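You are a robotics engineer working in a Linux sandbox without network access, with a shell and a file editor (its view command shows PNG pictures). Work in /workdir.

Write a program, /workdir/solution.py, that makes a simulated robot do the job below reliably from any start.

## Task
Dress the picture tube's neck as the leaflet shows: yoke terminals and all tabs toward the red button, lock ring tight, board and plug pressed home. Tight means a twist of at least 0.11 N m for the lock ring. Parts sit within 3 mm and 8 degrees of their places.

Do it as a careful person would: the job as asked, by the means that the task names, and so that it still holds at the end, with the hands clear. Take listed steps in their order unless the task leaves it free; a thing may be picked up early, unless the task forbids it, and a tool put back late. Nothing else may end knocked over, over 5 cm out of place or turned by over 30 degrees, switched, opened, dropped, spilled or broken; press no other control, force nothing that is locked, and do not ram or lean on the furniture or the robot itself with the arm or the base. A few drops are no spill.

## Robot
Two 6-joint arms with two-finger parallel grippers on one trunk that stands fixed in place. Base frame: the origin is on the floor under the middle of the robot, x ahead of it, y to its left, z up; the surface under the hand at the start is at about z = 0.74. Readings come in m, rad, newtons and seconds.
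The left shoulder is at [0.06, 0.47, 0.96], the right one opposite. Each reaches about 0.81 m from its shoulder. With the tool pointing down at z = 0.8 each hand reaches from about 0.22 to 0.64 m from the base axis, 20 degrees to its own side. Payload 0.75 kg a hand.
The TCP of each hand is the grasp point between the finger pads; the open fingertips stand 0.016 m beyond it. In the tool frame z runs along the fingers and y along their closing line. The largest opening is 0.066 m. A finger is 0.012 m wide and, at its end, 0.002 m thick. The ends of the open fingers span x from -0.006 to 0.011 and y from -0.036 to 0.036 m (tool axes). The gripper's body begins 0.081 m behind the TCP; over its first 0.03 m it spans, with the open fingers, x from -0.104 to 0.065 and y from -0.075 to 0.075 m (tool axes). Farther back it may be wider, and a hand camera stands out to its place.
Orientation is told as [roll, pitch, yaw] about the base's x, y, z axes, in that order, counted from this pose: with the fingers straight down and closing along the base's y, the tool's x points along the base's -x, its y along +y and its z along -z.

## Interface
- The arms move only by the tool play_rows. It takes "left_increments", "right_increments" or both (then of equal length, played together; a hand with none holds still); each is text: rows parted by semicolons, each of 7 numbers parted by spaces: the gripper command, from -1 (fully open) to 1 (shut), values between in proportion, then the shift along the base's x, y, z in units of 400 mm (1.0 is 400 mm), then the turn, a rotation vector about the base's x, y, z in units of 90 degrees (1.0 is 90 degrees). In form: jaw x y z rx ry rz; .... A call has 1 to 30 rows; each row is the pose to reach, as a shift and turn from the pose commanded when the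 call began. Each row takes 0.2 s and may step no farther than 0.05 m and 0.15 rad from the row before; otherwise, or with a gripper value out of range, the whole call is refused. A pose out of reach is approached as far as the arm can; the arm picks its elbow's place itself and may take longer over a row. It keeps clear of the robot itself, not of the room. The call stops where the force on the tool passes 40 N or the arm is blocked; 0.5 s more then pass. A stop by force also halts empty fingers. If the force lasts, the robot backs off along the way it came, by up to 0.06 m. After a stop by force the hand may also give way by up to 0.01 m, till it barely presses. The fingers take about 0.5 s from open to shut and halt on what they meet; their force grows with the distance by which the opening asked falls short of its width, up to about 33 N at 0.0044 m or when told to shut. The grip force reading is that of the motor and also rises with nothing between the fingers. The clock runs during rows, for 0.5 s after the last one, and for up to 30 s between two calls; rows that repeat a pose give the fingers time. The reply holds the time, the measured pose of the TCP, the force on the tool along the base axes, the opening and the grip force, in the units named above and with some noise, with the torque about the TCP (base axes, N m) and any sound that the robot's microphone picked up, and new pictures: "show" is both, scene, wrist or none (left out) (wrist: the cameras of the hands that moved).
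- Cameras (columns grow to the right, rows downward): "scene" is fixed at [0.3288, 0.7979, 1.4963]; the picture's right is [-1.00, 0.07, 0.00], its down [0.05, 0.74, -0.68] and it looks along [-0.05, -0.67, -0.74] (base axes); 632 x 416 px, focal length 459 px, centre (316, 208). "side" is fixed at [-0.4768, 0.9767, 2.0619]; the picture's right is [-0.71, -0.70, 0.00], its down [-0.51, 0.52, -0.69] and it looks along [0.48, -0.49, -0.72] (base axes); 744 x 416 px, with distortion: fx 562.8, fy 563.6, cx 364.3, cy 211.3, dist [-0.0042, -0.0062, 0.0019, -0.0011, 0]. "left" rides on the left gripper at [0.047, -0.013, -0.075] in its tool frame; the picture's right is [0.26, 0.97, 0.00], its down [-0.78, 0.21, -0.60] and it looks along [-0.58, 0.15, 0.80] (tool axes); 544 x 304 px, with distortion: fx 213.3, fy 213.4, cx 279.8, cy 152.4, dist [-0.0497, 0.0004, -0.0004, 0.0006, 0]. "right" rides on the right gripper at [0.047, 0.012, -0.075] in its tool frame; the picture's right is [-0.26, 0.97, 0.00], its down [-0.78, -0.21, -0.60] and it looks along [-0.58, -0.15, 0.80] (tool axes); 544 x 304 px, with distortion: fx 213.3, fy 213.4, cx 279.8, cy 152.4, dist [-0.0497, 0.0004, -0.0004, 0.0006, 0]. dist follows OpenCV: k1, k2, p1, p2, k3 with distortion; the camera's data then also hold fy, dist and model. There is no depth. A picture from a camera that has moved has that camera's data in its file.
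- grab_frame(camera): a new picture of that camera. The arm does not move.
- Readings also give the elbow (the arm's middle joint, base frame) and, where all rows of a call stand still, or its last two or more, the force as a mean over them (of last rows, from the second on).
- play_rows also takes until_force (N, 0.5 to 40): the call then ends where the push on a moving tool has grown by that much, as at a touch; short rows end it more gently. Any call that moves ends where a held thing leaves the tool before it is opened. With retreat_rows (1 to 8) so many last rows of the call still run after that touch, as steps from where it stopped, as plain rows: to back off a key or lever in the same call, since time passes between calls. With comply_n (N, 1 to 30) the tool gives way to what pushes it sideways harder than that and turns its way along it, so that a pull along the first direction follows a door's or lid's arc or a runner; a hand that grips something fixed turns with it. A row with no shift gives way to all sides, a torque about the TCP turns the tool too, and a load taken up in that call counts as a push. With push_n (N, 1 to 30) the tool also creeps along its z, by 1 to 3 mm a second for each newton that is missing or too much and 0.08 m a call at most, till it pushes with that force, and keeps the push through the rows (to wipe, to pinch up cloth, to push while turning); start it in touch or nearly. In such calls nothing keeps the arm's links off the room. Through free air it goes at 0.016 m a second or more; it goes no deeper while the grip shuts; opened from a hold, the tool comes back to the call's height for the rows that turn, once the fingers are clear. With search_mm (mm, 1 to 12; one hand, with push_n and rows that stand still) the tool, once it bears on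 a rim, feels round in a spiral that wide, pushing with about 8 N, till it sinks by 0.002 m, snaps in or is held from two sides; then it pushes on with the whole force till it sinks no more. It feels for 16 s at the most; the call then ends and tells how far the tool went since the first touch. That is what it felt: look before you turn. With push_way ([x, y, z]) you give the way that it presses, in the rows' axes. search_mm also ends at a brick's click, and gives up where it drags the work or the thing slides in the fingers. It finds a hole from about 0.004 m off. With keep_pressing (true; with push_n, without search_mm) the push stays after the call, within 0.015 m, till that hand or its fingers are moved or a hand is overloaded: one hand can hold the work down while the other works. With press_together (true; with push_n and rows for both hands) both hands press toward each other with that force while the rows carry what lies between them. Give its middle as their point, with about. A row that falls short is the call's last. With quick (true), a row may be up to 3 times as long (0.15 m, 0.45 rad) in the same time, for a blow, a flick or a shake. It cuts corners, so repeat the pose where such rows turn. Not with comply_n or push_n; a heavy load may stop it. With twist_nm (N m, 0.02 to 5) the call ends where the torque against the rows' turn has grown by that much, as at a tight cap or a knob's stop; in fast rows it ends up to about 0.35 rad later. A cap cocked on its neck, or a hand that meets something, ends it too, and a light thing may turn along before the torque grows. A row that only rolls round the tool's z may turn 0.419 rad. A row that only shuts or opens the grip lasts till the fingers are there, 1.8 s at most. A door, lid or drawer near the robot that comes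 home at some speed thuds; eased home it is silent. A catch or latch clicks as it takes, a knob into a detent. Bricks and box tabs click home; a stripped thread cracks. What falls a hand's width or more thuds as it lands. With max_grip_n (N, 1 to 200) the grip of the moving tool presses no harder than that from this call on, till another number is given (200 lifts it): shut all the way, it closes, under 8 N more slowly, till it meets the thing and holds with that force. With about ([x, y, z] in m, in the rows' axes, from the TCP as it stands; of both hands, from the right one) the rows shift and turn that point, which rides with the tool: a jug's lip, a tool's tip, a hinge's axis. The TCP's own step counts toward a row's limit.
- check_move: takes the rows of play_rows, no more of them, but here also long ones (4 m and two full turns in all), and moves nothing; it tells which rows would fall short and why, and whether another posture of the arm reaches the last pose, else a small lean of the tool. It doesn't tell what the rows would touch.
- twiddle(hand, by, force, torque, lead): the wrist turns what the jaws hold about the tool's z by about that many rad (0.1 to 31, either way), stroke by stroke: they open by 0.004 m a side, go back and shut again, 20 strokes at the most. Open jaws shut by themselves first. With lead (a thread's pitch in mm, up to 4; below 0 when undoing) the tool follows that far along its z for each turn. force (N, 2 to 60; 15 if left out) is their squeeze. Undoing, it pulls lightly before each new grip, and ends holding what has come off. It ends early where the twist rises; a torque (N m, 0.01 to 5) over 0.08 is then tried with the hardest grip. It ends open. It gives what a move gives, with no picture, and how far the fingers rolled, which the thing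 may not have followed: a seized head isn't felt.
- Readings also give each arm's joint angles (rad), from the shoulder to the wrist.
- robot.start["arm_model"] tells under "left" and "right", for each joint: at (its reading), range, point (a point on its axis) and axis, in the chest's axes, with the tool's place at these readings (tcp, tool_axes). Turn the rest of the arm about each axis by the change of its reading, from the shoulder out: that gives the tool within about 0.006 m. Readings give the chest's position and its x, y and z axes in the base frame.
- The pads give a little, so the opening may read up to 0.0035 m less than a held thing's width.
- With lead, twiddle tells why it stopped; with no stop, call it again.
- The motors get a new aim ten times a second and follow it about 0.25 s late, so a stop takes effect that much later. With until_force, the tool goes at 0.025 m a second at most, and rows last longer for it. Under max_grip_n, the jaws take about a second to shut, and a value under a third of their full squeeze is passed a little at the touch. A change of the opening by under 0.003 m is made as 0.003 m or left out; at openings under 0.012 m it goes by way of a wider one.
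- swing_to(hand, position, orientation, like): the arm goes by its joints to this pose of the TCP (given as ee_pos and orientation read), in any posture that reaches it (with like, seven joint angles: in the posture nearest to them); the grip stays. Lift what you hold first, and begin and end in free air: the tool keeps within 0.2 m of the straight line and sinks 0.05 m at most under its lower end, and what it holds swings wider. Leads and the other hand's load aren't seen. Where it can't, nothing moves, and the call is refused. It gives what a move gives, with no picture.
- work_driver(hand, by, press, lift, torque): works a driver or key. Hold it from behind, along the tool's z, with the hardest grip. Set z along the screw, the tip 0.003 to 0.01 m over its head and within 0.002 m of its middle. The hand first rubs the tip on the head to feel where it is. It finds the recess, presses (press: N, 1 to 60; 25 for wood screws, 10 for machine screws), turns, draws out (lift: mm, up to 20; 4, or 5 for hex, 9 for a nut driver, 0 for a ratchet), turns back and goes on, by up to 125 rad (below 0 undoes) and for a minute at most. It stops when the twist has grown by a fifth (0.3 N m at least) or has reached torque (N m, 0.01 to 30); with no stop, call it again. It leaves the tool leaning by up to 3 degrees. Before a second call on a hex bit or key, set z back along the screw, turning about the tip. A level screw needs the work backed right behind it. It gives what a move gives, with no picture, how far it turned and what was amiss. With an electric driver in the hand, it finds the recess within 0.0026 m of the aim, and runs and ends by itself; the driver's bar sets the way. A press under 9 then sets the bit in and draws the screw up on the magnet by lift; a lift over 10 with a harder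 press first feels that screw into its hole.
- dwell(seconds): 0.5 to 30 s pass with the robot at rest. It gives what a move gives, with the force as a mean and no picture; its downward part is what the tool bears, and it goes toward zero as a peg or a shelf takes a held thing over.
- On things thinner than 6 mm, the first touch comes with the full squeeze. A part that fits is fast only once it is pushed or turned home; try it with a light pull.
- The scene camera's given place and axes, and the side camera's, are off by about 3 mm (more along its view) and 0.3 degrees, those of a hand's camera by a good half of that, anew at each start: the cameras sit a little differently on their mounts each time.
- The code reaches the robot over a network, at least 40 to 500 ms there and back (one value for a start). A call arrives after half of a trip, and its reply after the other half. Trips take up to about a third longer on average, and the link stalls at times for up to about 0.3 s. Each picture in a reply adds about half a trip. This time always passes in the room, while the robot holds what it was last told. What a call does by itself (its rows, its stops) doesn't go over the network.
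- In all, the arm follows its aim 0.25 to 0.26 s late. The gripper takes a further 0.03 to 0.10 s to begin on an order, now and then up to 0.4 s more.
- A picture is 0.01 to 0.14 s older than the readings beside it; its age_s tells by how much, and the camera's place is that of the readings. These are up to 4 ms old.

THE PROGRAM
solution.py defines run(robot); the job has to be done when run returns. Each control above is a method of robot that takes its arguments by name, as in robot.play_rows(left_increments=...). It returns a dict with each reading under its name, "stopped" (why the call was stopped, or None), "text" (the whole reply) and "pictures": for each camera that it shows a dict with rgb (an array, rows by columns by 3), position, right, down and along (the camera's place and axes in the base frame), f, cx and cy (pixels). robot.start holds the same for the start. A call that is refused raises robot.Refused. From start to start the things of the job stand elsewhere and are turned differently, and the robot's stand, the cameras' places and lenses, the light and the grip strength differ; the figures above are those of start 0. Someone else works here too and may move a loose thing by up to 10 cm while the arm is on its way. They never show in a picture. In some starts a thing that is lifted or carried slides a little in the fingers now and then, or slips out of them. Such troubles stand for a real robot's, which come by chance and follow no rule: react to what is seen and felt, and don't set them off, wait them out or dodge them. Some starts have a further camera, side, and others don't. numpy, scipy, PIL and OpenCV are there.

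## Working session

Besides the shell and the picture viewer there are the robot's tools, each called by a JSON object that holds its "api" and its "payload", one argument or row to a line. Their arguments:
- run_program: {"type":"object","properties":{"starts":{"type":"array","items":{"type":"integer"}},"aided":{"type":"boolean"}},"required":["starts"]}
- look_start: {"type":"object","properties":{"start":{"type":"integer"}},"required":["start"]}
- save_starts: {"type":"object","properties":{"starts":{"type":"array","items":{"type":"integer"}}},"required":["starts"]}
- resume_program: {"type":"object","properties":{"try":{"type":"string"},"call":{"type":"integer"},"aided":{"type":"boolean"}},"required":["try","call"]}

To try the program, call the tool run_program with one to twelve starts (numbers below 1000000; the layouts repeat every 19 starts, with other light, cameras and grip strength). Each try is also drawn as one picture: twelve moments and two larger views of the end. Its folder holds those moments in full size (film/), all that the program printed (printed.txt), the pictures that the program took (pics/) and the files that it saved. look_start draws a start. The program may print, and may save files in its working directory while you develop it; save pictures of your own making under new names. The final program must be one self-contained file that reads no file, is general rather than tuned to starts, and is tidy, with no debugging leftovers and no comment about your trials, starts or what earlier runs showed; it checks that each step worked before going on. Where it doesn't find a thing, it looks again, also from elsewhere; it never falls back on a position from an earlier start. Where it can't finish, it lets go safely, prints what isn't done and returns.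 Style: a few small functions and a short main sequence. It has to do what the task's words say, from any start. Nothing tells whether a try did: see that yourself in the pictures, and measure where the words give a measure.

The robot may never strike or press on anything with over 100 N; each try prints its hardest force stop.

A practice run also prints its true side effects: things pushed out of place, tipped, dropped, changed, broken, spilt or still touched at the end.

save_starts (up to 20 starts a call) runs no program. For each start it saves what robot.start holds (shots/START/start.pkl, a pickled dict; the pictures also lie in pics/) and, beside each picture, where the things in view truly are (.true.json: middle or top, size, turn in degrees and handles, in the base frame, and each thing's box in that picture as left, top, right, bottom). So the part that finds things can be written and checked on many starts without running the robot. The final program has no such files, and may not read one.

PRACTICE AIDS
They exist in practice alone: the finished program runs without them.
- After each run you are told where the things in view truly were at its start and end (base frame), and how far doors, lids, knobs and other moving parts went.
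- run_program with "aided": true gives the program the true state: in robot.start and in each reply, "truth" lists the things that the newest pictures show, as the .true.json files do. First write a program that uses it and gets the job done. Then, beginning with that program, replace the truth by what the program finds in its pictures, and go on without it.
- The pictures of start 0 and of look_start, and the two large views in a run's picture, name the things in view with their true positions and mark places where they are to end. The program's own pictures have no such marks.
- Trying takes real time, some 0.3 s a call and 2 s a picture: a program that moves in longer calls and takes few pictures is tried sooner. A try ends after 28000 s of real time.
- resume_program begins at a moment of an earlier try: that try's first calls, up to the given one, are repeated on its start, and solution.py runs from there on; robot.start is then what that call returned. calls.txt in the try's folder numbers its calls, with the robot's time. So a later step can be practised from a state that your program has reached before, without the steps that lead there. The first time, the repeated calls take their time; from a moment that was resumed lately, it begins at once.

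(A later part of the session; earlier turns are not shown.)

```bash
cd /workdir; ls; wc -l src/*.py dev/*.py tools/*
```

```text
__pycache__
dev
old
pics
runs
shots
solution.py
src
start0
tools
v
   115 src/10_geom.py
   166 src/15_shapes.py
   181 src/20_arm.py
   221 src/30_vision.py
    82 src/40_map.py
   133 src/50_bench.py
   132 src/55_ways.py
   141 src/60_hold.py
    72 src/65_seat.py
    37 dev/base0.py
    30 dev/d1.py
    19 dev/e1.py
    33 dev/e2.py
    23 dev/e3.py
    39 dev/e4.py
    31 dev/k2.py
    19 dev/kin.py
    46 dev/m1.py
    18 dev/m2.py
    27 dev/m3.py
     9 dev/r1.py
    21 dev/rec.py
    13 dev/s1.py
    62 dev/vis0.py
     3 tools/build.sh
    38 tools/bundle.py
    19 tools/col.py
     7 tools/crop.py
     9 tools/d1.py
    25 tools/dim.py
    29 tools/fr.py
    27 tools/fr2.py
    10 tools/g1.py
    10 tools/g2.py
    16 tools/l7.py
    68 tools/lib.py
    15 tools/m2a.py
    20 tools/mont.py
    14 tools/p1.py
    54 tools/pose.py
    38 tools/t1.py
    65 tools/t2.py
    14 tools/t3.py
    34 tools/t4.py
    16 tools/t5.py
    14 tools/t6.py
    14 tools/t7.py
    14 tools/tube.py
    19 tools/vt.py
  2262 total
```

```bash
cd /workdir; cat src/10_geom.py src/15_shapes.py src/20_arm.py
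```

```text
import functools
import itertools
from dataclasses import dataclass, field

import cv2
import numpy as np
from scipy import ndimage
from scipy.spatial import ConvexHull
from scipy.spatial.transform import Rotation

MM = 0.001
DEG = np.pi / 180
X, Y, Z = np.eye(3)
SKEW = np.array([np.cross(np.eye(3), axis).ravel() for axis in (X, Y, Z)])
inverse = np.linalg.inv


class Trouble(Exception):
    """A step did not work out."""


# ---------------------------------------------------------------- geometry
# Poses are 4 x 4 matrices. Most helpers also take whole stacks of their arguments.

def length(vector):
    return np.sqrt(np.square(vector).sum(-1))


def unit(vector):
    return vector / (length(vector)[..., None] + 1e-12)


def wrap(angle, period=2 * np.pi):
    return (angle + period / 2) % period - period / 2


def ramp(value, zero, one):
    return np.clip((value - zero) / (one - zero), 0, 1)


def rot(vector):
    """Rotation matrix of a rotation vector."""
    vector = np.asarray(vector, float)
    angle = length(vector)[..., None, None] + 1e-12
    skew = (vector @ SKEW).reshape(*vector.shape, 3) / angle
    return np.eye(3) + np.sin(angle) * skew + (1 - np.cos(angle)) * skew @ skew


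def turn(axis, angle):
    return rot(np.multiply.outer(angle, axis))


def frame(origin=(0, 0, 0), axes=np.eye(3)):
    pose = np.zeros(np.broadcast_shapes(np.shape(origin)[:-1], np.shape(axes)[:-2]) + (4, 4))
    pose[..., :3, :3], pose[..., :3, 3], pose[..., 3, 3] = axes, origin, 1
    return pose


def spot(pose):
    return pose[..., :3, 3]


def upright(origin, yaw=0.0):
    return frame(origin, turn(Z, yaw))


def apply(pose, points):
    return points @ np.swapaxes(pose[..., :3, :3], -1, -2) + spot(pose)[..., None, :]


def shifted(pose, shift):
    return frame(spot(pose) + shift, pose[..., :3, :3])


def nudge(change):
    """The pose given by six numbers: a shift and a rotation vector."""
    return frame(change[..., :3], rot(change[..., 3:6]))


def offset(a, b):
    """The six numbers that lead from pose a to pose b, in a's axes."""
    step = inverse(a) @ b
    turned = Rotation.from_matrix(step[..., :3, :3].reshape(-1, 3, 3)).as_rotvec()
    return np.concatenate([spot(step), turned.reshape(spot(step).shape)], -1)


def gap(a, b):
    """Distance and angle between two poses."""
    step = offset(a, b)
    return length(step[..., :3]), length(step[..., 3:])


def heading(pose):
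    return np.arctan2(pose[..., 1, 0], pose[..., 0, 0])


def angle_between(a, b):
    return np.arccos(np.clip((a * b).sum(-1), -1, 1))


def slant(pose):
    """Angle between a pose's z axis and the vertical."""
    return angle_between(pose[..., :3, 2], Z)


def hand_axes(yaw, lean=0.0):
    """Tool axes with the fingers down, then leant so that they point along the yaw."""
    return turn(Z, yaw) @ turn(Y, np.pi - lean)


def linearise(function, count):
    """Value and derivatives at zero of a function of count numbers."""
    values = function(np.eye(count + 1, count, -1) * 1e-5)
    return values[0], np.moveaxis(values[1:] - values[0], 0, -1) / 1e-5


# ---------------------------------------------------------------- shapes (sizes in millimetres)

class Pipe:
    """An upright cylinder, hollow if it has a bore. Edges are measured only where their rounding is given."""

    def __init__(self, colour, radius, bore, heights, rounding=None):
        self.colour, self.rounding = colour, rounding
        self.radius, self.bore = radius * MM, bore * MM
        self.low, self.high = np.array(heights) * MM
        self.points = np.concatenate([self.circle(self.radius, z, 6 * MM)
                                      for z in np.linspace(self.low, self.high, 2 + int((self.high - self.low) / 0.015))])

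    @staticmethod
    def circle(radius, z, spacing):
        angles = np.linspace(0, 2 * np.pi, int(2 * np.pi * radius / spacing) + 4, endpoint=False)
        return np.column_stack([radius * np.cos(angles), radius * np.sin(angles), np.full(len(angles), z)])

    @staticmethod
    def within(radius, origin, rays):
        a, b = np.square(rays[:, :2]).sum(1) + 1e-12, rays[:, :2] @ origin[:2]
        square = b * b - a * (origin[:2] @ origin[:2] - radius ** 2)
        root = np.where(square > 0, np.sqrt(abs(square)), -np.inf)
        return (-b - root) / a, (-b + root) / a

    def hit(self, origin, rays):
        """How far along each ray the solid begins."""
        ends = np.array([[self.low - origin[2]], [self.high - origin[2]]]) / (rays[:, 2] + 1e-12)
        enter, leave = self.within(self.radius, origin, rays)
        near, far = np.maximum(ends.min(0), enter), np.minimum(ends.max(0), leave)
        if self.bore:
            enter, leave = self.within(self.bore, origin, rays)
            near = np.where((enter < near) & (near < leave), leave, near)
        return np.where((0 < near) & (near < far), near, np.inf)

    def distance(self, points):
        r = length(points[:, :2])
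        across = np.maximum(r - self.radius, self.bore - r if self.bore else -1)
        along = np.maximum(self.low - points[:, 2], points[:, 2] - self.high)
        return np.where((across > 0) & (along > 0), np.hypot(across, along), np.maximum(across, along))

    def edges(self, eye, spacing):
        """Points on the rims and on the outline as seen from eye, each with the edge's direction."""
        for radius, z in itertools.product({self.radius, self.bore} - {0}, (self.low, self.high)):
            points = self.circle(radius, z, spacing)
            yield points, unit(np.cross(Z, points))
        if length(eye[:2]) > self.radius:
            heights = np.arange(self.low + spacing, self.high - spacing, spacing)
            for side in (-1, 1):
                angle = np.arctan2(eye[1], eye[0]) + side * np.arccos(self.radius / length(eye[:2]))
                yield turn(Z, angle)[:, 0] * self.radius + np.outer(heights, Z), np.tile(Z, (len(heights), 1))


class Block:
    """A box, or a tapered one if its far end has other sides."""

    def __init__(self, colour, xs, ys, heights, rounding=None, far=None, spacing=12):
        self.colour, self.rounding = colour, rounding
        self.low, self.high = np.array(sorted(heights)) * MM
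        ends = zip(((xs, ys), far or (xs, ys)), heights)
        self.corners = np.array([[[(x, y, z) for y in end[1]] for x in end[0]] for end, z in ends]) * MM
        self.planes = np.unique(ConvexHull(self.corners.reshape(-1, 3)).equations.round(9), axis=0)
        points = self.corners
        for axis in range(3):
            count = min(2 + int(length(np.diff(self.corners, axis=axis)).max() / MM / spacing), 12)
            points = np.linspace(points.take(0, axis), points.take(1, axis), count, axis=axis)
        points = points.reshape(-1, 3)
        self.points = points[self.distance(points) > -0.1 * MM]

    def hit(self, origin, rays):
        """How far along each ray the solid begins."""
        rate = self.planes[:, :3] @ rays.T + 1e-12
        crossing = -(self.planes @ np.append(origin, 1))[:, None] / rate
        near, far = np.where(rate < 0, crossing, 0).max(0), np.where(rate > 0, crossing, np.inf).min(0)
        return np.where((0 < near) & (near < far), near, np.inf)

    def distance(self, points):
        return (self.planes[:, :3] @ points.T + self.planes[:, 3:]).max(0)

    def edges(self, eye, spacing):
        """Points on the edges, each with the edge's direction."""
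        for axis in range(3):
            for a, b in zip(*(self.corners.take(end, axis).reshape(4, 3) for end in (0, 1))):
                points = np.linspace(a, b, 2 + int(length(b - a) / spacing))[1:-1]
                yield points, np.tile(unit(b - a), (len(points), 1))


class Shape:
    """Solids that belong together. The origin is under the middle; tabs and terminals point along x."""

    def __init__(self, *solids, period=2 * np.pi, level=None):
        self.solids, self.period = solids, period
        self.points = np.concatenate([solid.points for solid in solids])
        self.height = self.points[:, 2].max()
        self.level = self.height if level is None else level * MM
        self.size = length(self.points).max()
        self.radius = length(self.points[:, :2]).max()
        self.colours = sorted({solid.colour for solid in solids} - {"any"})

    def distance(self, pose, points):
        local = apply(inverse(pose), points)
        return np.min([solid.distance(local) for solid in self.solids], axis=0)


def cast(rays, placed):
    """Depth and colour of what rays from the origin meet first among (shape, pose) pairs."""
    depth, colour = np.full(len(rays), np.inf), np.full(len(rays), "any", "U8")
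    for shape, pose in placed:
        origin, local = spot(inverse(pose)), rays @ pose[:3, :3]
        for solid in shape.solids:
            hit = solid.hit(origin, local)
            nearer = hit < depth
            depth[nearer], colour[nearer] = hit[nearer], solid.colour
    return depth, colour


def plus_minus(*halves):
    return [(-half, half) for half in halves]


def magnet(colour):
    return Shape(Pipe(colour, 22.7, 15.3, (0, 4), 2), Block(colour, (21, 32.6), (-5, 5), (0, 4), 1.5))


@functools.cache
def finger_pair(opening, margin):
    inner = opening / 2 - margin
    return Shape(*(Block("any", (-2 - margin, 8 + margin), (side * inner, side * (inner + 2 + 2 * margin)),
                         (16 + margin, -56), far=((-33 - margin, 34 + margin), (side * (inner + 5), side * (inner + 29))),
                         spacing=7) for side in (-1, 1)))


def fingers(opening, margin=0):
    """The fingers in the tool frame."""
    return finger_pair(round(opening / MM), margin)


ROUND = 0.0
SHAPES = {
    "cushion": Shape(Pipe("black", 27.7, 19.3, (0, 6), 3), period=ROUND),
    "yoke": Shape(Pipe("cream", 15, 11.6, (34, 86), 4.5), Pipe("cream", 23, 11.6, (31, 34), 1),
                  Block("cream", (21, 33.2), (-10.5, 10.5), (7.5, 26.6), 0.5),
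                  Pipe("copper", 27.5, 0, (0, 8)), Pipe("copper", 24.5, 0, (8, 19)), Pipe("any", 21.5, 0, (19, 31)),
                  level=45),
    "red ring": magnet("red"), "blue ring": magnet("blue"), "yellow ring": magnet("yellow"),
    "spacer": Shape(Pipe("grey", 20.6, 15.4, (0, 3), 1.6), period=ROUND),
    "lock ring": Shape(Pipe("white", 20.8, 15.3, (10.5, 12), 1), Pipe("any", 20.8, 15.3, (0, 10.5)), period=ROUND),
    "board": Shape(Block("green", *plus_minus(22.6, 22.6), (13.3, 14.9), 0.5),
                   Block("dark", *plus_minus(6, 10), (14.9, 25), 1.5),
                   Block("any", *plus_minus(8, 10), (0, 13.3)), period=np.pi, level=15),
    "plug": Shape(Block("orange", *plus_minus(6, 10), (0, 16), 0.8),
                  *(Block("brass", (-1.2, 1.2), (y - 1.2, y + 1.2), (-8, 0)) for y in (-5, 5)), period=np.pi, level=8),
    "tube": Shape(Block("wood", *plus_minus(76, 92), (0, 8), 4), Block("felt", *plus_minus(71, 87), (0, 9)),
                  Block("slate", *plus_minus(52, 68), (8, 28), far=plus_minus(65, 82)),
                  Block("slate", *plus_minus(65, 82), (28, 66), far=plus_minus(28, 28)),
                  Block("red", (40, 53), (-7, 7), (50, 59)),
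                  Pipe("glass", 30, 0, (66.5, 67.5), 0), Pipe("glass", 15, 0, (67.5, 78)),
                  Pipe("glass", 11.3, 0, (67.5, 174), 5), Block("dark", *plus_minus(4.9, 7.1), (174, 185.5), 2), level=10),
}
REST = Shape(Block("any", *plus_minus(29, 6.5), (-8, 0)))
PLATFORM = Shape(Block("any", (-300, 195), (-800, 800), (700, 835), spacing=999))
LEAFLET = Shape(Block("any", (128, 335), (-215, 215), (0, 270), far=((320, 335), (-215, 215)), spacing=999))
JOB_BOARD = Shape(Block("any", (-200, 330), (-360, 360), (-20, 0), spacing=999))
HAND = Shape(Block("any", (-26, 26), (-79, 79), (-96, -74)), Block("any", (37, 58), (-22, 22), (-88, -66)),
             Block("any", (-42, 24), (-36, 36), (-135, -82)), Block("any", (-116, -42), (-36, 36), (-138, -94)),
             Pipe("any", 44, 0, (-230, -135)))

# ---------------------------------------------------------------- the arms

JOINTS = [0, 1, 3, 4, 5, 6]
OPEN = 0.066
FINGERTIP = np.array([3, 0, 16]) * MM
# Spread of the reading errors: joint zeros, sag of three joints, base shift, camera mount.
ERROR_SPREAD = np.array([12, 15, 15, 40, 50, 40, 8, 6, 3, 12, 12, 12, 1.5, 1.5, 1.5, 3, 3, 3]) * MM
# Torque (N m) on each joint from the upper arm, the forearm and the hand when they stick out level.
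GRAVITY = np.array([[0, 6.9, 0, 0, 0, 0], [0, 4.1, 4.1, 0, 0, 0], [0, 0.8, 0.8, 0, 0.8, 0]])
FRICTION = np.array([4, 2, 2, 2.3, 2.5, 6.5]) * MM
NEGLIGIBLE = np.array([0.8, 0.8, 1, 1.5, 1.5, 4]) * MM


class Kinematics:
    """Where one arm is at given joint readings, allowing for the errors of those readings."""

    def __init__(self, start, name):
        model = start["arm_model"][name]
        points = np.array(model["point"])[JOINTS]
        upper = points[2] - points[1]
        self.name, self.side = name, np.sign(model["axis"][0][2])
        self.shoulder = points[1] + start["chest position"]
        self.upper, self.fore, self.hand = length(np.array([upper, points[4] - points[2], model["tcp"] - points[4]]))
        self.crank = np.arctan2(upper @ turn(Z, self.side * model["at"][0])[:, 0], upper[2]) - model["at"][1]
        self.limits = np.array(model["range"])[JOINTS].T
        self.errors = np.zeros(len(ERROR_SPREAD))

    def links(self, q):
        """Elbow, wrist and tool axes at joint angles q."""
        q = np.moveaxis(q, -1, 0)
        swivel = turn(Z, self.side * q[0])
        elbow = self.shoulder + self.upper * (swivel @ turn(Y, q[1] + self.crank))[..., 2]
        forearm = swivel @ turn(Y, q[1] + q[2])
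        axes = forearm @ turn(Z, self.side * q[3]) @ turn(Y, q[4]) @ turn(Z, self.side * q[5])
        return elbow, elbow + self.fore * forearm[..., 2], axes

    def forward(self, q):
        _, wrist, axes = self.links(q)
        return frame(wrist + self.hand * axes[..., 2], axes)

    def backward(self, pose, roll):
        """Joint angles for a tool pose, with the elbow up and the forearm's roll nearest to the given one."""
        w = np.moveaxis(spot(pose) - self.hand * pose[..., :3, 2] - self.shoulder, -1, 0)
        cosine = (np.square(w).sum(0) - self.upper ** 2 - self.fore ** 2) / (2 * self.upper * self.fore)
        bend, bearing = np.arccos(np.clip(cosine, -1, 1)), np.arctan2(w[1], w[0])
        rise = np.arctan2(np.hypot(w[0], w[1]), w[2]) - np.arctan2(self.fore * np.sin(bend), self.upper + self.fore * cosine)
        m = turn(Y, -rise - bend) @ turn(Z, -bearing) @ pose[..., :3, :3]
        flip = np.where(np.cos(self.side * np.arctan2(m[..., 1, 2], m[..., 0, 2]) - roll) < 0, -1, 1)
        return np.stack([self.side * bearing, rise - self.crank, bend + self.crank,
                         self.side * np.arctan2(flip * m[..., 1, 2], flip * m[..., 0, 2]),
                         flip * np.arccos(np.clip(m[..., 2, 2], -1, 1)),
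                         self.side * np.arctan2(flip * m[..., 2, 1], -flip * m[..., 2, 0])], -1)

    def levers(self, q):
        """How far the upper arm, the forearm and the hand stick out, as shares of their lengths."""
        return np.sin(q @ np.array([[0, 0, 0], [1, 1, 1], [0, 1, 1], [0, 0, 0], [0, 0, 1], [0, 0, 0]]) + self.crank * X)

    def offsets(self, q, errors):
        return errors[..., :6] + (errors[..., 6:9] * self.levers(q)) @ np.eye(6)[[1, 2, 4]]

    def tool_at(self, q, errors=None):
        """Where the tool truly is when the joints read q."""
        errors = self.errors if errors is None else errors
        return shifted(self.forward(q + self.offsets(q, errors)), errors[..., 9:12])

    def true_camera(self, q, given, errors=None):
        errors = self.errors if errors is None else errors
        return self.tool_at(q, errors) @ inverse(self.forward(q)) @ given @ nudge(errors[..., 12:])

    def joints_for(self, pose, roll=0.0):
        """The readings at which the tool is truly at the pose."""
        q = self.backward(shifted(pose, -self.errors[9:12]), roll)
        return q - self.offsets(q - self.errors[:6], self.errors)

    def room(self, q):
        """How far (rad) joint angles are from their limits and from a stretched elbow."""
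        limits = np.minimum(q - self.limits[0], self.limits[1] - q).min(-1)
        return np.minimum(limits, (q[..., 2] - self.crank - 0.16) / 2)



class Arm(Kinematics):
    """One arm in motion. It aims past its goal by the sag and the friction of its joints, and learns both."""

    def __init__(self, robot, name):
        super().__init__(robot.start, name)
        self.robot, self.jaw = robot, -1.0
        self.read(robot.start)
        self.aim, self.mounts, self.tints = self.q, [], []
        self.lag, self.friction = np.zeros(6), FRICTION.copy()
        self.held, self.grip = None, None

    @property
    def pose(self):
        return self.tool_at(self.q)

    @property
    def eye(self):
        """The camera's pose in the tool frame."""
        first = self.mounts[0]
        return first @ nudge(offset(first, np.array(self.mounts)).mean(0)) @ nudge(self.errors[12:])

    def read(self, reply):
        self.reply = reply
        self.q = np.array(reply[self.name + "_joint angles"])[JOINTS]
        self.width = reply[self.name + "_gripper_width"]
        return not reply["stopped"]

    def aims(self, q, way):
        """What to command so that joints which move this way (1, -1, or 0 at rest) come to q."""
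        load = self.levers(q) @ GRAVITY
        return q + self.lag - 2.7 * MM * load + way * (self.friction + 1.35 * MM * abs(load))

    def play(self, aims, **options):
        start, poses = self.forward(self.aim), self.forward(np.array(aims))
        turns = Rotation.from_matrix(poses[:, :3, :3] @ start[:3, :3].T).as_rotvec()
        rows = np.column_stack([np.full(len(poses), self.jaw), (spot(poses) - spot(start)) / 0.4, turns / (np.pi / 2)])
        text = ";".join(" ".join(f"{value:.6f}" for value in row) for row in rows)
        self.aim = aims[-1]
        if self.read(self.robot.play_rows(**{self.name + "_increments": text}, **options)):
            return True
        self.aim = self.aims(self.q, 0)
        return False

    def swing(self, q):
        """Go by the joints, through free air."""
        way = np.sign(q - self.q) * (abs(q - self.q) > 0.02)
        aim = self.aims(q, way)
        pose = self.forward(aim)
        angles = Rotation.from_matrix(pose[:3, :3] @ hand_axes(0).T).as_euler("xyz")
        self.aim = aim
        return self.read(self.robot.swing_to(hand=self.name, position=spot(pose).tolist(), orientation=angles.tolist(),
                                             like=np.insert(aim, 2, 0).tolist()))

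    def line(self, goal, step):
        """Joint readings along the straight way to a pose."""
        change = offset(self.pose, goal)
        count = min(int(max(length(change[:3]) / step, length(change[3:]) / 0.05)) + 1, 26)
        path = self.joints_for(self.pose @ nudge(np.linspace(change / count, change, count)), self.q[3])
        path += np.round((self.q - path[0]) / (2 * np.pi)) * 2 * np.pi
        if self.room(path).min() < -0.04 or abs(np.diff(path, axis=0, prepend=[self.q])).max() > 0.5:
            raise Trouble(f"the {self.name} arm cannot go straight on from here")
        return path

    def go(self, goal, step=10 * MM, free=True, **options):
        """Go straight to a pose. In free air the joints are then eased, so that they do not creep on."""
        last, way, aims = self.q, np.zeros(6), []
        for q in self.line(goal, step):
            moved = abs(q - last) > NEGLIGIBLE
            way, last = np.where(moved, np.sign(q - last), way), np.where(moved, q, last)
            aims.append(self.aims(last, way))
        if not self.play(aims + aims[-1:] * 2 + [self.aims(last, 0)] * free, **options):
            return False
        if free:
            short = np.clip(last - self.q, -12 * MM, 12 * MM) * abs(way)
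            self.lag += 0.5 * short
            self.friction = np.clip(self.friction + 0.15 * short * way, FRICTION - 2 * MM, FRICTION + 5 * MM)
        return True

    def settle(self, goal, within=0.7 * MM):
        """Go to a pose and correct till the readings agree with it."""
        for attempt in range(8):
            distance, angle = gap(self.pose, goal)
            if max(distance, angle * 0.06) < within * (1 + attempt / 8):
                return
            if not self.go(goal):
                raise Trouble(f"the {self.name} arm was stopped: {self.reply['stopped']}")
        if gap(self.pose, goal)[0] > within + 3 * MM:
            raise Trouble(f"the {self.name} arm does not get to its place")

    def open_to(self, opening, newtons=200):
        self.jaw = float(np.clip(1 - 2 * opening / OPEN, -1, 1))
        self.play([self.aim] * 3, max_grip_n=newtons)

    def look(self):
        """A new picture from the hand's camera, with the fingers marked as hiding what is behind them."""
        view = View(self.robot.grab_frame(camera=self.name)["pictures"][self.name], self)
        self.mounts.append(inverse(self.forward(self.q)) @ view.given)
        view.hide(fingers(self.width, 2), inverse(self.eye))
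        return view
```

```bash
cd /workdir; cat src/30_vision.py src/40_map.py src/50_bench.py
```

```text
# ---------------------------------------------------------------- seeing

# Colours are told by the logarithms of red / green, of green / blue and of the brightness.
# Hues: angle, its spread, least strength. Greys: least and most brightness, least red / green, most strength.
HUES = {"red": (8, 20, 0.6), "orange": (54, 14, 0.8), "yellow": (84, 13, 0.8), "green": (135, 25, 0.5),
        "blue": (-132, 25, 0.42), "wood": (66, 20, 0.4), "brass": (70, 20, 0.45), "copper": (38, 20, 0.3),
        "felt": (115, 30, 0.25)}
GREYS = {"black": (0, 4.25, -0.1, 0.15), "dark": (0, 4.0, -1, 0.3), "slate": (3.4, 4.45, -0.09, 0.15),
         "grey": (3.9, 5.15, -0.09, 0.15), "glass": (4.35, 6, -0.13, 0.17), "cream": (4.4, 6, -0.07, 0.26),
         "white": (4.4, 6, -0.1, 0.2)}
MAT_COLOUR = np.array([96, 102, 98])
EDGE_NOISE = 0.6


def tones(rgb):
    red, green, blue = np.moveaxis(np.log(rgb + 6), -1, 0)
    return red - green - 0.12, green - blue - 0.12, (red + green + blue) / 3


def likeness(rgb, colour):
    """How well colours match a named one, from 0 to 1."""
    a, b, light = tones(rgb)
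    if colour in HUES:
        hue, spread, least = HUES[colour]
        off = abs(wrap(np.arctan2(b, a) - hue * DEG)) / DEG
        return ramp(off, spread * 1.4, spread * 0.7) * ramp(np.hypot(a, b), least * 0.75, least * 1.15)
    if colour in GREYS:
        low, high, warm, most = GREYS[colour]
        bright = ramp(light, 4.3, 5.25) if colour == "white" else ramp(np.minimum(light - low, high - light), -0.15, 0.15)
        return bright * ramp(a, warm - 0.035, warm + 0.035) * ramp(np.hypot(a, b), most + 0.05, most - 0.05)
    return 0 * light


def balanced(rgb, samples):
    """A picture scaled so that the job board has its usual colour. samples: the board's pixels in this camera so far."""
    pixels = rgb[::9, ::9].reshape(-1, 3)
    a, b, light = tones(pixels)
    samples.append(pixels[(abs(a + 0.21) < 0.11) & (abs(b + 0.11) < 0.12) & (abs(light - 4.65) < 0.45)])
    pixels = np.concatenate(samples[:12])
    return rgb * (MAT_COLOUR / np.median(pixels, 0)).astype(np.float32) if len(pixels) > 50 else rgb


class View:
    """A picture with its lens. Points and poses given to it are in the camera's frame."""

    def __init__(self, picture, arm=None):
        self.arm, self.q = arm, arm and arm.q
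        axes = np.column_stack([picture["right"], picture["down"], picture["along"]])
        self.given = frame(picture["position"], Rotation.from_matrix(axes).as_matrix())
        self.pose = arm.true_camera(self.q, self.given) if arm else self.given
        self.focal = np.array([picture["f"], picture.get("fy", picture["f"])])
        self.centre = np.array([picture["cx"], picture["cy"]])
        self.lens = picture.get("dist", np.zeros(5))
        rgb = balanced(cv2.GaussianBlur(picture["rgb"].astype(np.float32), (0, 0), 0.7), arm.tints if arm else [])
        self.image = np.dstack([rgb, np.ones(rgb.shape[:2], np.float32)])

    def hide(self, shape, pose):
        """Mark the part of the picture that a shape covers as unseen."""
        rows, columns = self.image.shape[:2]
        flat = (np.stack(np.meshgrid(np.arange(1, columns, 3), np.arange(1, rows, 3)), -1) - self.centre) / self.focal
        straight = flat
        for _ in range(3):
            straight = flat / (1 + self.lens[0] * np.square(straight).sum(-1, keepdims=True))
        rays = np.dstack([straight, np.ones(flat.shape[:2])])
        free = np.isinf(cast(rays.reshape(-1, 3), [(shape, pose)])[0]).reshape(flat.shape[:2])
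        self.image[..., 3] *= cv2.resize(free.astype(np.float32), (columns, rows))

    def project(self, points):
        flat = points[..., :2] / np.maximum(points[..., 2:], MM)
        k1, k2, p1, p2, k3 = self.lens
        r = np.minimum(np.square(flat).sum(-1, keepdims=True), 4)
        scale = 1 + r * (k1 + r * (k2 + r * k3)) + 2 * (flat @ [p2, p1])[..., None]
        return (flat * scale + r * [p2, p1]) * self.focal + self.centre

    def sample(self, pixels):
        """Colours at a grid of pixels, and whether they are seen."""
        values = cv2.remap(self.image, np.clip(pixels, -9, 9999).astype(np.float32), None, cv2.INTER_LINEAR)
        return values[..., :3], values[..., 3] > 0.9


def match(view, shape, guesses, plane, reach):
    """Slide each guess over a plane, up to reach either way: the best score by colours, and its pose."""
    points = apply(guesses[::3], shape.points).reshape(-1, 3)
    shadow = points * (spot(plane) @ plane[:3, 2] / (points @ plane[:3, 2]))[:, None]
    half = min(abs(apply(inverse(plane), shadow)).max(), 1.6 * shape.size) + 6 * MM
    cells = 18 if reach > half / 2 else 30
    step, rim, side = half / cells, int(reach / half * cells) + 1, 2 * cells + 1
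    ticks = np.arange(-cells - rim, cells + rim + 1) * step
    grid = np.stack(np.meshgrid(ticks, ticks, indexing="ij"), -1) @ plane[:3, :2].T + spot(plane)
    rgb, seen = view.sample(view.project(grid))
    likes = {colour: likeness(rgb, colour) * seen for colour in shape.colours}
    if max(like.sum() for like in likes.values()) < 0.03 * side ** 2:
        return -1.0, guesses[0]
    rays = grid[rim:-rim, rim:-rim].reshape(-1, 3)
    colours = np.array([cast(rays, [(shape, guess)])[1] for guess in guesses]).reshape(-1, side, side)
    scores, weights = 0.0, 1e-6
    for colour, like in likes.items():
        inside = colours == colour
        around = ndimage.maximum_filter(inside, (1, *[1 + 2 * (cells // 9)] * 2)) & ~inside
        within, beside = np.split(mean_under(like, seen, np.concatenate([inside, around])), 2, axis=1)
        weight = np.sqrt(inside.sum((1, 2)))
        scores, weights = scores + weight * (within - beside), weights + weight
    scores = scores / weights + 0.02 * (np.arange(len(guesses)) == 0)
    *place, best = np.unravel_index(scores.argmax(), (2 * rim + 1, 2 * rim + 1, len(guesses)))
    return scores.max(), shifted(guesses[best], plane[:3, :2] @ (np.array(place) - rim) * step)


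def mean_under(values, seen, masks):
    """Mean of the seen values under each mask, for every place of the mask."""
    masks = masks.astype(np.float32)
    total, count = (np.array([cv2.matchTemplate(image.astype(np.float32), mask, cv2.TM_CCORR).ravel() for mask in masks]).T
                    for image in (values, seen))
    return total / np.maximum(count, 0.7 * masks.sum((1, 2)) + 1e-6)


def expected_edges(view, shape, pose, others):
    """Points of a shape where the colour should change: with their slack, pixels, normals and both colours."""
    eye = spot(inverse(pose))
    rows = []
    for solid in (solid for solid in shape.solids if solid.rounding is not None):
        for points, along in solid.edges(eye, max(2.5 * length(eye - shape.level * Z) / view.focal[0], MM)):
            across = unit(np.cross(points - eye, along))
            square = np.where(along[:, 2] > 0.5, abs(across).sum(1) if isinstance(solid, Block) else 1,
                              abs(across[:, 2]) + length(across[:, :2]))
            rows.append(np.column_stack([points, along, across, solid.rounding * MM * (square - 1),
                                         points[:, 2] < solid.low + 1e-6]))
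    points, along, across, cut, lower = np.hsplit(np.concatenate(rows), [3, 6, 9, 10])
    reach = length(points - eye)
    (deep_a, a), (deep_b, b) = (cast(apply(pose, points + sign * across * reach[:, None] / view.focal[0]),
                                     [(shape, pose), *others]) for sign in (-0.4, 0.4))
    points = points + across * cut * np.clip(30 * (np.minimum(deep_a, 2) - np.minimum(deep_b, 2)), -1, 1)[:, None]
    pixels, ahead, aside = (view.project(apply(pose, points + 0.1 * MM * way)) for way in (0, along, across))
    normals = unit(ahead - pixels)[:, ::-1] * [-1, 1]
    normals *= np.sign(((aside - pixels) * normals).sum(1))[:, None]
    keep = (a != b) & (np.maximum(deep_a, deep_b) > 1 - MM / reach)
    keep &= view.sample(pixels[:, None] + normals[:, None] * np.array([[-3], [3]]))[1].all(1)
    return [values[keep] for values in (points, lower * Z * MM, pixels, normals, a, b)]


def find_edges(view, pixels, normals, before, after, width):
    """How far along each normal the one colour turns into the other, and whether it does."""
    ticks = np.arange(-width - 3, width + 3.1, 0.5)
    rgb, seen = view.sample(pixels[:, None] + normals[:, None] * ticks[:, None])
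    profile = np.zeros(seen.shape)
    for colour in {*before, *after}:
        profile += likeness(rgb, colour) * (1.0 * (before == colour) - (after == colour))[:, None]
    total, middle = np.cumsum(profile, 1), np.arange(6, len(ticks) - 6)
    steps = (total[:, middle - 1] - total[:, middle - 6] - total[:, middle + 5] + total[:, middle]) / 5
    contrast = length(np.log(rgb[:, middle - 3] + 6) - np.log(rgb[:, middle + 3] + 6))
    steps += 0.3 * ramp(contrast, 0.1, 0.7) - 0.15 * abs(ticks[middle]) / width
    steps *= seen[:, middle - 4] & seen[:, middle + 4]
    rough = ticks[middle[steps.argmax(1)]]
    fine = rough
    for _ in range(2):
        rgb = view.sample(pixels[:, None] + normals[:, None] * (fine[:, None] + np.arange(-2.5, 2.6, 0.5))[..., None])[0]
        change = rgb[:, :1] - rgb[:, -1:]
        share = np.clip(((rgb - rgb[:, -1:]) * change).sum(2) / (np.square(change).sum(2) + 1e-6), 0, 1)
        fine = fine - 2.5 + (share[:, 1:] + share[:, :-1]).sum(1) / 4
    return fine, (steps.max(1) > 0.35) & (abs(fine - rough) < 1.8) & (length(change[:, 0]) > 9)


@dataclass
class Sighting:
    """A pose in a camera's frame. For a nudge of it, base + slope @ nudge is the misfit to the picture."""
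    view: View
    pose: np.ndarray
    base: np.ndarray
    slope: np.ndarray
    share: float


def fit(view, shape, guess, spread, pivot, others=(), widths=(5, 3, 2)):
    """Fit a shape's edges to the picture. spread: how far off the guess may be, in the pivot's frame on the shape."""
    state, spread = np.zeros(8), np.append(spread, [0.3, 0.6])

    def placed(change):
        return guess @ pivot @ nudge(change) @ inverse(pivot)

    def misfit(poses, extras):
        """Edges look a little swollen, and dark lower rims a little high: two extra unknowns."""
        model = view.project(apply(poses, points + slack * (0.5 + extras[:, 1, None, None])))
        return ((model - pixels) * normals).sum(-1) + extras[:, :1] * outward

    for width in widths:
        points, slack, pixels, normals, before, after = expected_edges(view, shape, placed(state), others)
        if len(points) < 12:
            return None
        shift, found = find_edges(view, pixels, normals, before, after, width)
        if found.sum() < 10:
            return None
        outward = (1.0 * np.isin(before, shape.colours) - np.isin(after, shape.colours))[found]
        points, slack, pixels, normals = (v[found] for v in (points, slack, pixels + normals * shift[:, None], normals))
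        for scale in (width / 2, width / 3, width / 5):
            errors, slopes = linearise(lambda step: misfit(placed(state + step), (state + step)[:, 6:]), 8)
            weights = 1 / np.hypot(1, errors / scale) / EDGE_NOISE
            state -= np.linalg.lstsq(np.vstack([slopes * weights[:, None], np.diag(1 / spread)]),
                                     np.append(errors * weights, state / spread), rcond=None)[0]
    pose = placed(state)
    errors, slopes = linearise(lambda step: misfit(pose @ nudge(step[:, 2:]), state[6:] + step[:, :2]), 8)
    prior = np.column_stack([np.eye(2, 8), state[6:]]) / spread[6:, None]
    root = np.linalg.qr(np.vstack([np.column_stack([slopes, errors]) * weights[:, None], prior]), "r")[2:8, 2:]
    return Sighting(view, pose, *blurred(root, pose), (abs(errors) < 0.9).sum() / len(found))


def blurred(root, pose):
    """Base and slope of a fit, weakened by what the camera's pose and the shape may be off."""
    ray = -spot(inverse(pose))
    doubt = np.diag([(0.15 * MM + 0.001 * length(ray)) ** 2] * 3 + [(0.8 * DEG) ** 2] * 3)
    doubt[:3, :3] += np.outer(ray, ray) * 0.006 ** 2
    root = np.linalg.solve(np.linalg.cholesky(np.eye(6) + root[:, :6] @ doubt @ root[:, :6].T), root)
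    return root[:, 6], root[:, :6]



def share_seen(view, shape, pose, others):
    """How much of a shape, posed in the base frame, is near enough, in the picture and not behind other things."""
    points = apply(inverse(view.pose) @ pose, shape.points[::1 + len(shape.points) // 60])
    if view.arm and length(points).min() > 0.38:
        return 0.0
    return np.mean(view.sample(view.project(points)[None])[1][0] & (cast(points, others)[0] > 0.97))

# ---------------------------------------------------------------- where things are

MAT = 0.748
LEVELS = MAT + np.array([0, 8, -8]) * MM  # the job board, the rests on it, the table beside it
FLAT = np.array([60 * MM, 60 * MM, 0.2 * MM, 0.2 * DEG, 0.2 * DEG, 1.0])
LOOSE = np.array([60 * MM, 60 * MM, 8 * MM, 15 * DEG, 15 * DEG, 1.0])


def lying(name):
    """How a thing lies on a spot at the origin."""
    return frame((-8 * MM, 0, 6 * MM), turn(Y, np.pi / 2)) if name == "plug" else frame()


@dataclass(eq=False)
class Mark:
    """A thing at rest, seen in one picture or more. spread: how far it may be from the expected pose."""
    name: str
    pose: np.ndarray
    expected: np.ndarray
    spread: np.ndarray
    sightings: list = field(default_factory=list)

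    @property
    def shape(self):
        return SHAPES[self.name]

    @property
    def middle(self):
        return spot(self.pose @ frame(self.shape.level * Z))

    def lay_flat(self):
        """Take the thing to lie flat from now on, if it nearly does on one of the known levels."""
        foot = self.pose @ inverse(lying(self.name))
        level = LEVELS[abs(LEVELS - foot[2, 3]).argmin()]
        if abs(level - foot[2, 3]) < 3.5 * MM and slant(foot) < 6 * DEG:
            self.expected, self.spread = upright([*foot[:2, 3], level], heading(foot)) @ lying(self.name), FLAT


def level_offset(mark, pose):
    """Like offset, but in level axes whichever way the thing lies."""
    level = frame(spot(mark.expected))
    return offset(level, pose @ inverse(mark.expected) @ level)


def sighting_misfits(arm, pairs):
    """Misfits of (mark, sighting) pairs, and their slopes along the arm's errors and the marks' nudges."""
    marks, seen, base, slope, q, given = map(np.array, zip(*[
        (mark.pose, s.pose, s.base, s.slope, s.view.q, s.view.given) for mark, s in pairs]))

    def misfit(steps):
        cameras = arm.true_camera(q, given, arm.errors + steps[:, None, 6:])
        return base + (slope @ offset(cameras @ seen, marks @ nudge(steps[:, None]))[..., None])[..., 0]

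    return linearise(misfit, 6 + len(arm.errors))


def adjust(arms, marks, rounds=2):
    """Find the poses of the marks and the arms' reading errors that explain all sightings best."""
    count = len(ERROR_SPREAD)
    slots = {mark: 2 * count + 6 * i + np.arange(6) for i, mark in enumerate(marks)}
    for _ in range(rounds):
        matrix, pull = np.zeros((2 * count + 6 * len(marks),) * 2), np.zeros(2 * count + 6 * len(marks))

        def add(columns, errors, slopes, weight=1.0):
            matrix[np.ix_(columns, columns)] += weight * slopes.T @ slopes
            pull[columns] += weight * slopes.T @ errors

        for mark in marks:
            add(slots[mark], *linearise(lambda step: level_offset(mark, mark.pose @ nudge(step)) / mark.spread, 6))
        for i, arm in enumerate(arms):
            own = i * count + np.arange(count)
            add(own, arm.errors / ERROR_SPREAD, np.diag(1 / ERROR_SPREAD))
            pairs = [(mark, s) for mark in marks for s in mark.sightings if s.view.arm is arm]
            for (mark, _), errors, slopes in zip(pairs, *sighting_misfits(arm, pairs)) if pairs else ():
                add(np.append(slots[mark], own), errors, slopes, 1 / np.sqrt(1 + errors @ errors / 8))
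        step = -np.linalg.solve(matrix, pull)
        for i, arm in enumerate(arms):
            arm.errors = arm.errors + step[i * count:(i + 1) * count]
        for mark in marks:
            mark.pose = mark.pose @ nudge(step[slots[mark]])



# ---------------------------------------------------------------- the bench

ORDER = ["cushion", "yoke", "red ring", "red ring", "spacer", "blue ring", "blue ring", "spacer",
         "yellow ring", "yellow ring", "lock ring", "board", "plug"]
ON_RESTS = {"cushion", "red ring", "blue ring", "yellow ring", "spacer"}
TILE = 0.1
TILES = np.array(list(itertools.product(np.arange(0.23, 0.6, TILE), np.arange(-0.55, 0.7, TILE), [MAT])))


class Bench:
    """What stands where, as far as the cameras have shown it."""

    def __init__(self, robot):
        self.robot = robot
        self.arms = [Arm(robot, name) for name in ("left", "right")]
        self.marks, self.loose, self.stack = [], [], []
        self.fixtures = [(PLATFORM, frame())]
        self.rough = True

    @property
    def tube(self):
        return next((mark for mark in self.stack + self.loose if mark.name == "tube"), None)

    def missing(self):
        found = [mark.name for mark in self.loose + self.stack] + [arm.held for arm in self.arms]
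        return [name for name in SHAPES if found.count(name) < (["tube"] + ORDER).count(name)]

    def standing(self, without=None):
        """Shapes and poses of all that stands on the table."""
        things = [(mark.shape, mark.pose) for mark in self.loose + self.stack if mark is not without]
        return things + self.fixtures + ([(LEAFLET, frame(spot(self.tube.pose)))] if self.tube else [])

    def scenery(self, view, without=None):
        """The same in a camera's frame, with what its hand holds."""
        camera, arm = inverse(view.pose), view.arm
        held = [(SHAPES[arm.held], inverse(arm.eye) @ arm.grip)] if arm and arm.held else []
        return [(shape, camera @ pose) for shape, pose in self.standing(without)] + held

    def add(self, group, name, pose, spread, sightings=()):
        mark = Mark(name, pose, pose, spread, [s for s in sightings if s.view.arm])
        self.marks.append(mark)
        group.append(mark)
        return mark

    def update(self, *views):
        self.marks = [mark for mark in self.marks if mark.sightings or mark in self.loose + self.stack]
        adjust(self.arms, self.marks, 4 if self.rough else 2)
        for view in (view for view in views if view.arm):
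            view.pose = view.arm.true_camera(view.q, view.given)
        for mark in self.loose:
            if mark.spread is LOOSE and len(mark.sightings) > 2 and not self.rough:
                mark.lay_flat()

    def slide(self, view, name, pose, reach, step=20 * DEG):
        """The best score by colours for a thing near a pose, however it is turned, and where that is."""
        shape, camera = SHAPES[name], inverse(view.pose)
        plane = frame(spot(pose @ frame(shape.level * Z)))
        period = 2 * np.pi if name == "plug" else shape.period
        yaws = np.arange(0, period + 1e-6, step)[:-1 if period else None]
        score, found = match(view, shape, camera @ plane @ upright(0 * Z, yaws) @ inverse(plane) @ pose, camera @ plane, reach)
        return score, view.pose @ found

    def measure(self, view, name, pose, others, flat):
        """Fit a thing that stands near a pose to a picture."""
        spread = [4 * MM, 4 * MM, 2 * MM, 2 * DEG, 2 * DEG, 10 * DEG] if flat else \
            [4 * MM, 4 * MM, 8 * MM, 8 * DEG, 8 * DEG, 10 * DEG]
        level = inverse(pose) @ frame(spot(pose @ frame(SHAPES[name].level * Z)))
        sighting = fit(view, SHAPES[name], inverse(view.pose) @ pose, spread, level, others)
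        return sighting if sighting and sighting.share > 0.5 else None

    def observe(self, view):
        """Take in a picture: measure the things in it anew, and look for those that are missing or have moved."""
        for mark in self.loose + self.stack:
            others = self.scenery(view, mark)
            seen = share_seen(view, mark.shape, mark.pose, others)
            if seen < 0.55 or not view.arm:
                continue
            if mark in self.stack:
                mark.sightings += filter(None, [self.measure(view, mark.name, mark.pose, others, True)])
                continue
            score, pose = self.slide(view, mark.name, mark.pose, 45 * MM if self.rough else 8 * MM)
            flat = mark.spread is FLAT and not self.rough
            sighting = self.measure(view, mark.name, pose, others, flat) if score > 0.2 else None
            distance, angle = gap(mark.pose, pose)
            if sighting and angle < 30 * DEG and (self.rough or distance < 6 * MM):
                mark.sightings.append(sighting)
            elif seen > 0.9 and (sighting or score < 0.15 and not self.rough):
                self.loose.remove(mark)
                print("   lost", mark.name, round(score, 2), gap(mark.pose, pose))  # dev
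        self.update(view)
        if self.missing():
            self.discover(view)
        return view

    def discover(self, view):
        """Search a whole picture for the missing things."""
        finds = []
        for name in self.missing() if self.tube else ["tube"]:
            for tile in TILES:
                near = not view.arm or length(tile - spot(view.pose)) < 0.43
                if near and (not self.tube or length(tile - self.tube.middle) < 0.5):
                    pose = frame(tile + 8 * MM * Z * (name in ON_RESTS)) @ lying(name)
                    finds.append((*self.slide(view, name, pose, TILE / 2, np.pi), name))
        for score, pose, name in sorted(finds, key=lambda find: -find[0]):
            if score < 0.25 or name not in self.missing():
                continue
            shape, others = SHAPES[name], self.scenery(view)
            for _ in range(2):
                score, pose = self.slide(view, name, pose, shape.size / 4 + 3 * MM)
            taken = any(length((mark.middle - spot(pose))[:2]) < max(mark.shape.radius, shape.radius) / 2
                        for mark in self.loose + self.stack)
            if score > 0.4 and not taken and share_seen(view, shape, pose, others) > 0.8:
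                if sighting := self.measure(view, name, pose, others, False):
                    flat = self.rough and name not in ("yoke", "plug")
                    self.add(self.loose, name, pose, FLAT if flat else LOOSE, [sighting])
                    self.rough or print("   found", name, round(score, 2), spot(pose) * 1e3, heading(pose) / DEG)  # dev
        self.update(view)

    def review(self, views):
        """Measure everything again, now that the arms' errors are roughly known. Forget what only one picture shows."""
        self.update(*views)
        self.rough = False
        for mark in self.marks:
            mark.sightings = []
        for mark in self.loose:
            for view in views:
                others = self.scenery(view, mark)
                if share_seen(view, mark.shape, mark.pose, others) > 0.55:
                    mark.sightings += filter(None, [self.measure(view, mark.name, mark.pose, others, mark.spread is FLAT)])
        self.loose = [mark for mark in self.loose if mark.sightings]
        self.update()
```

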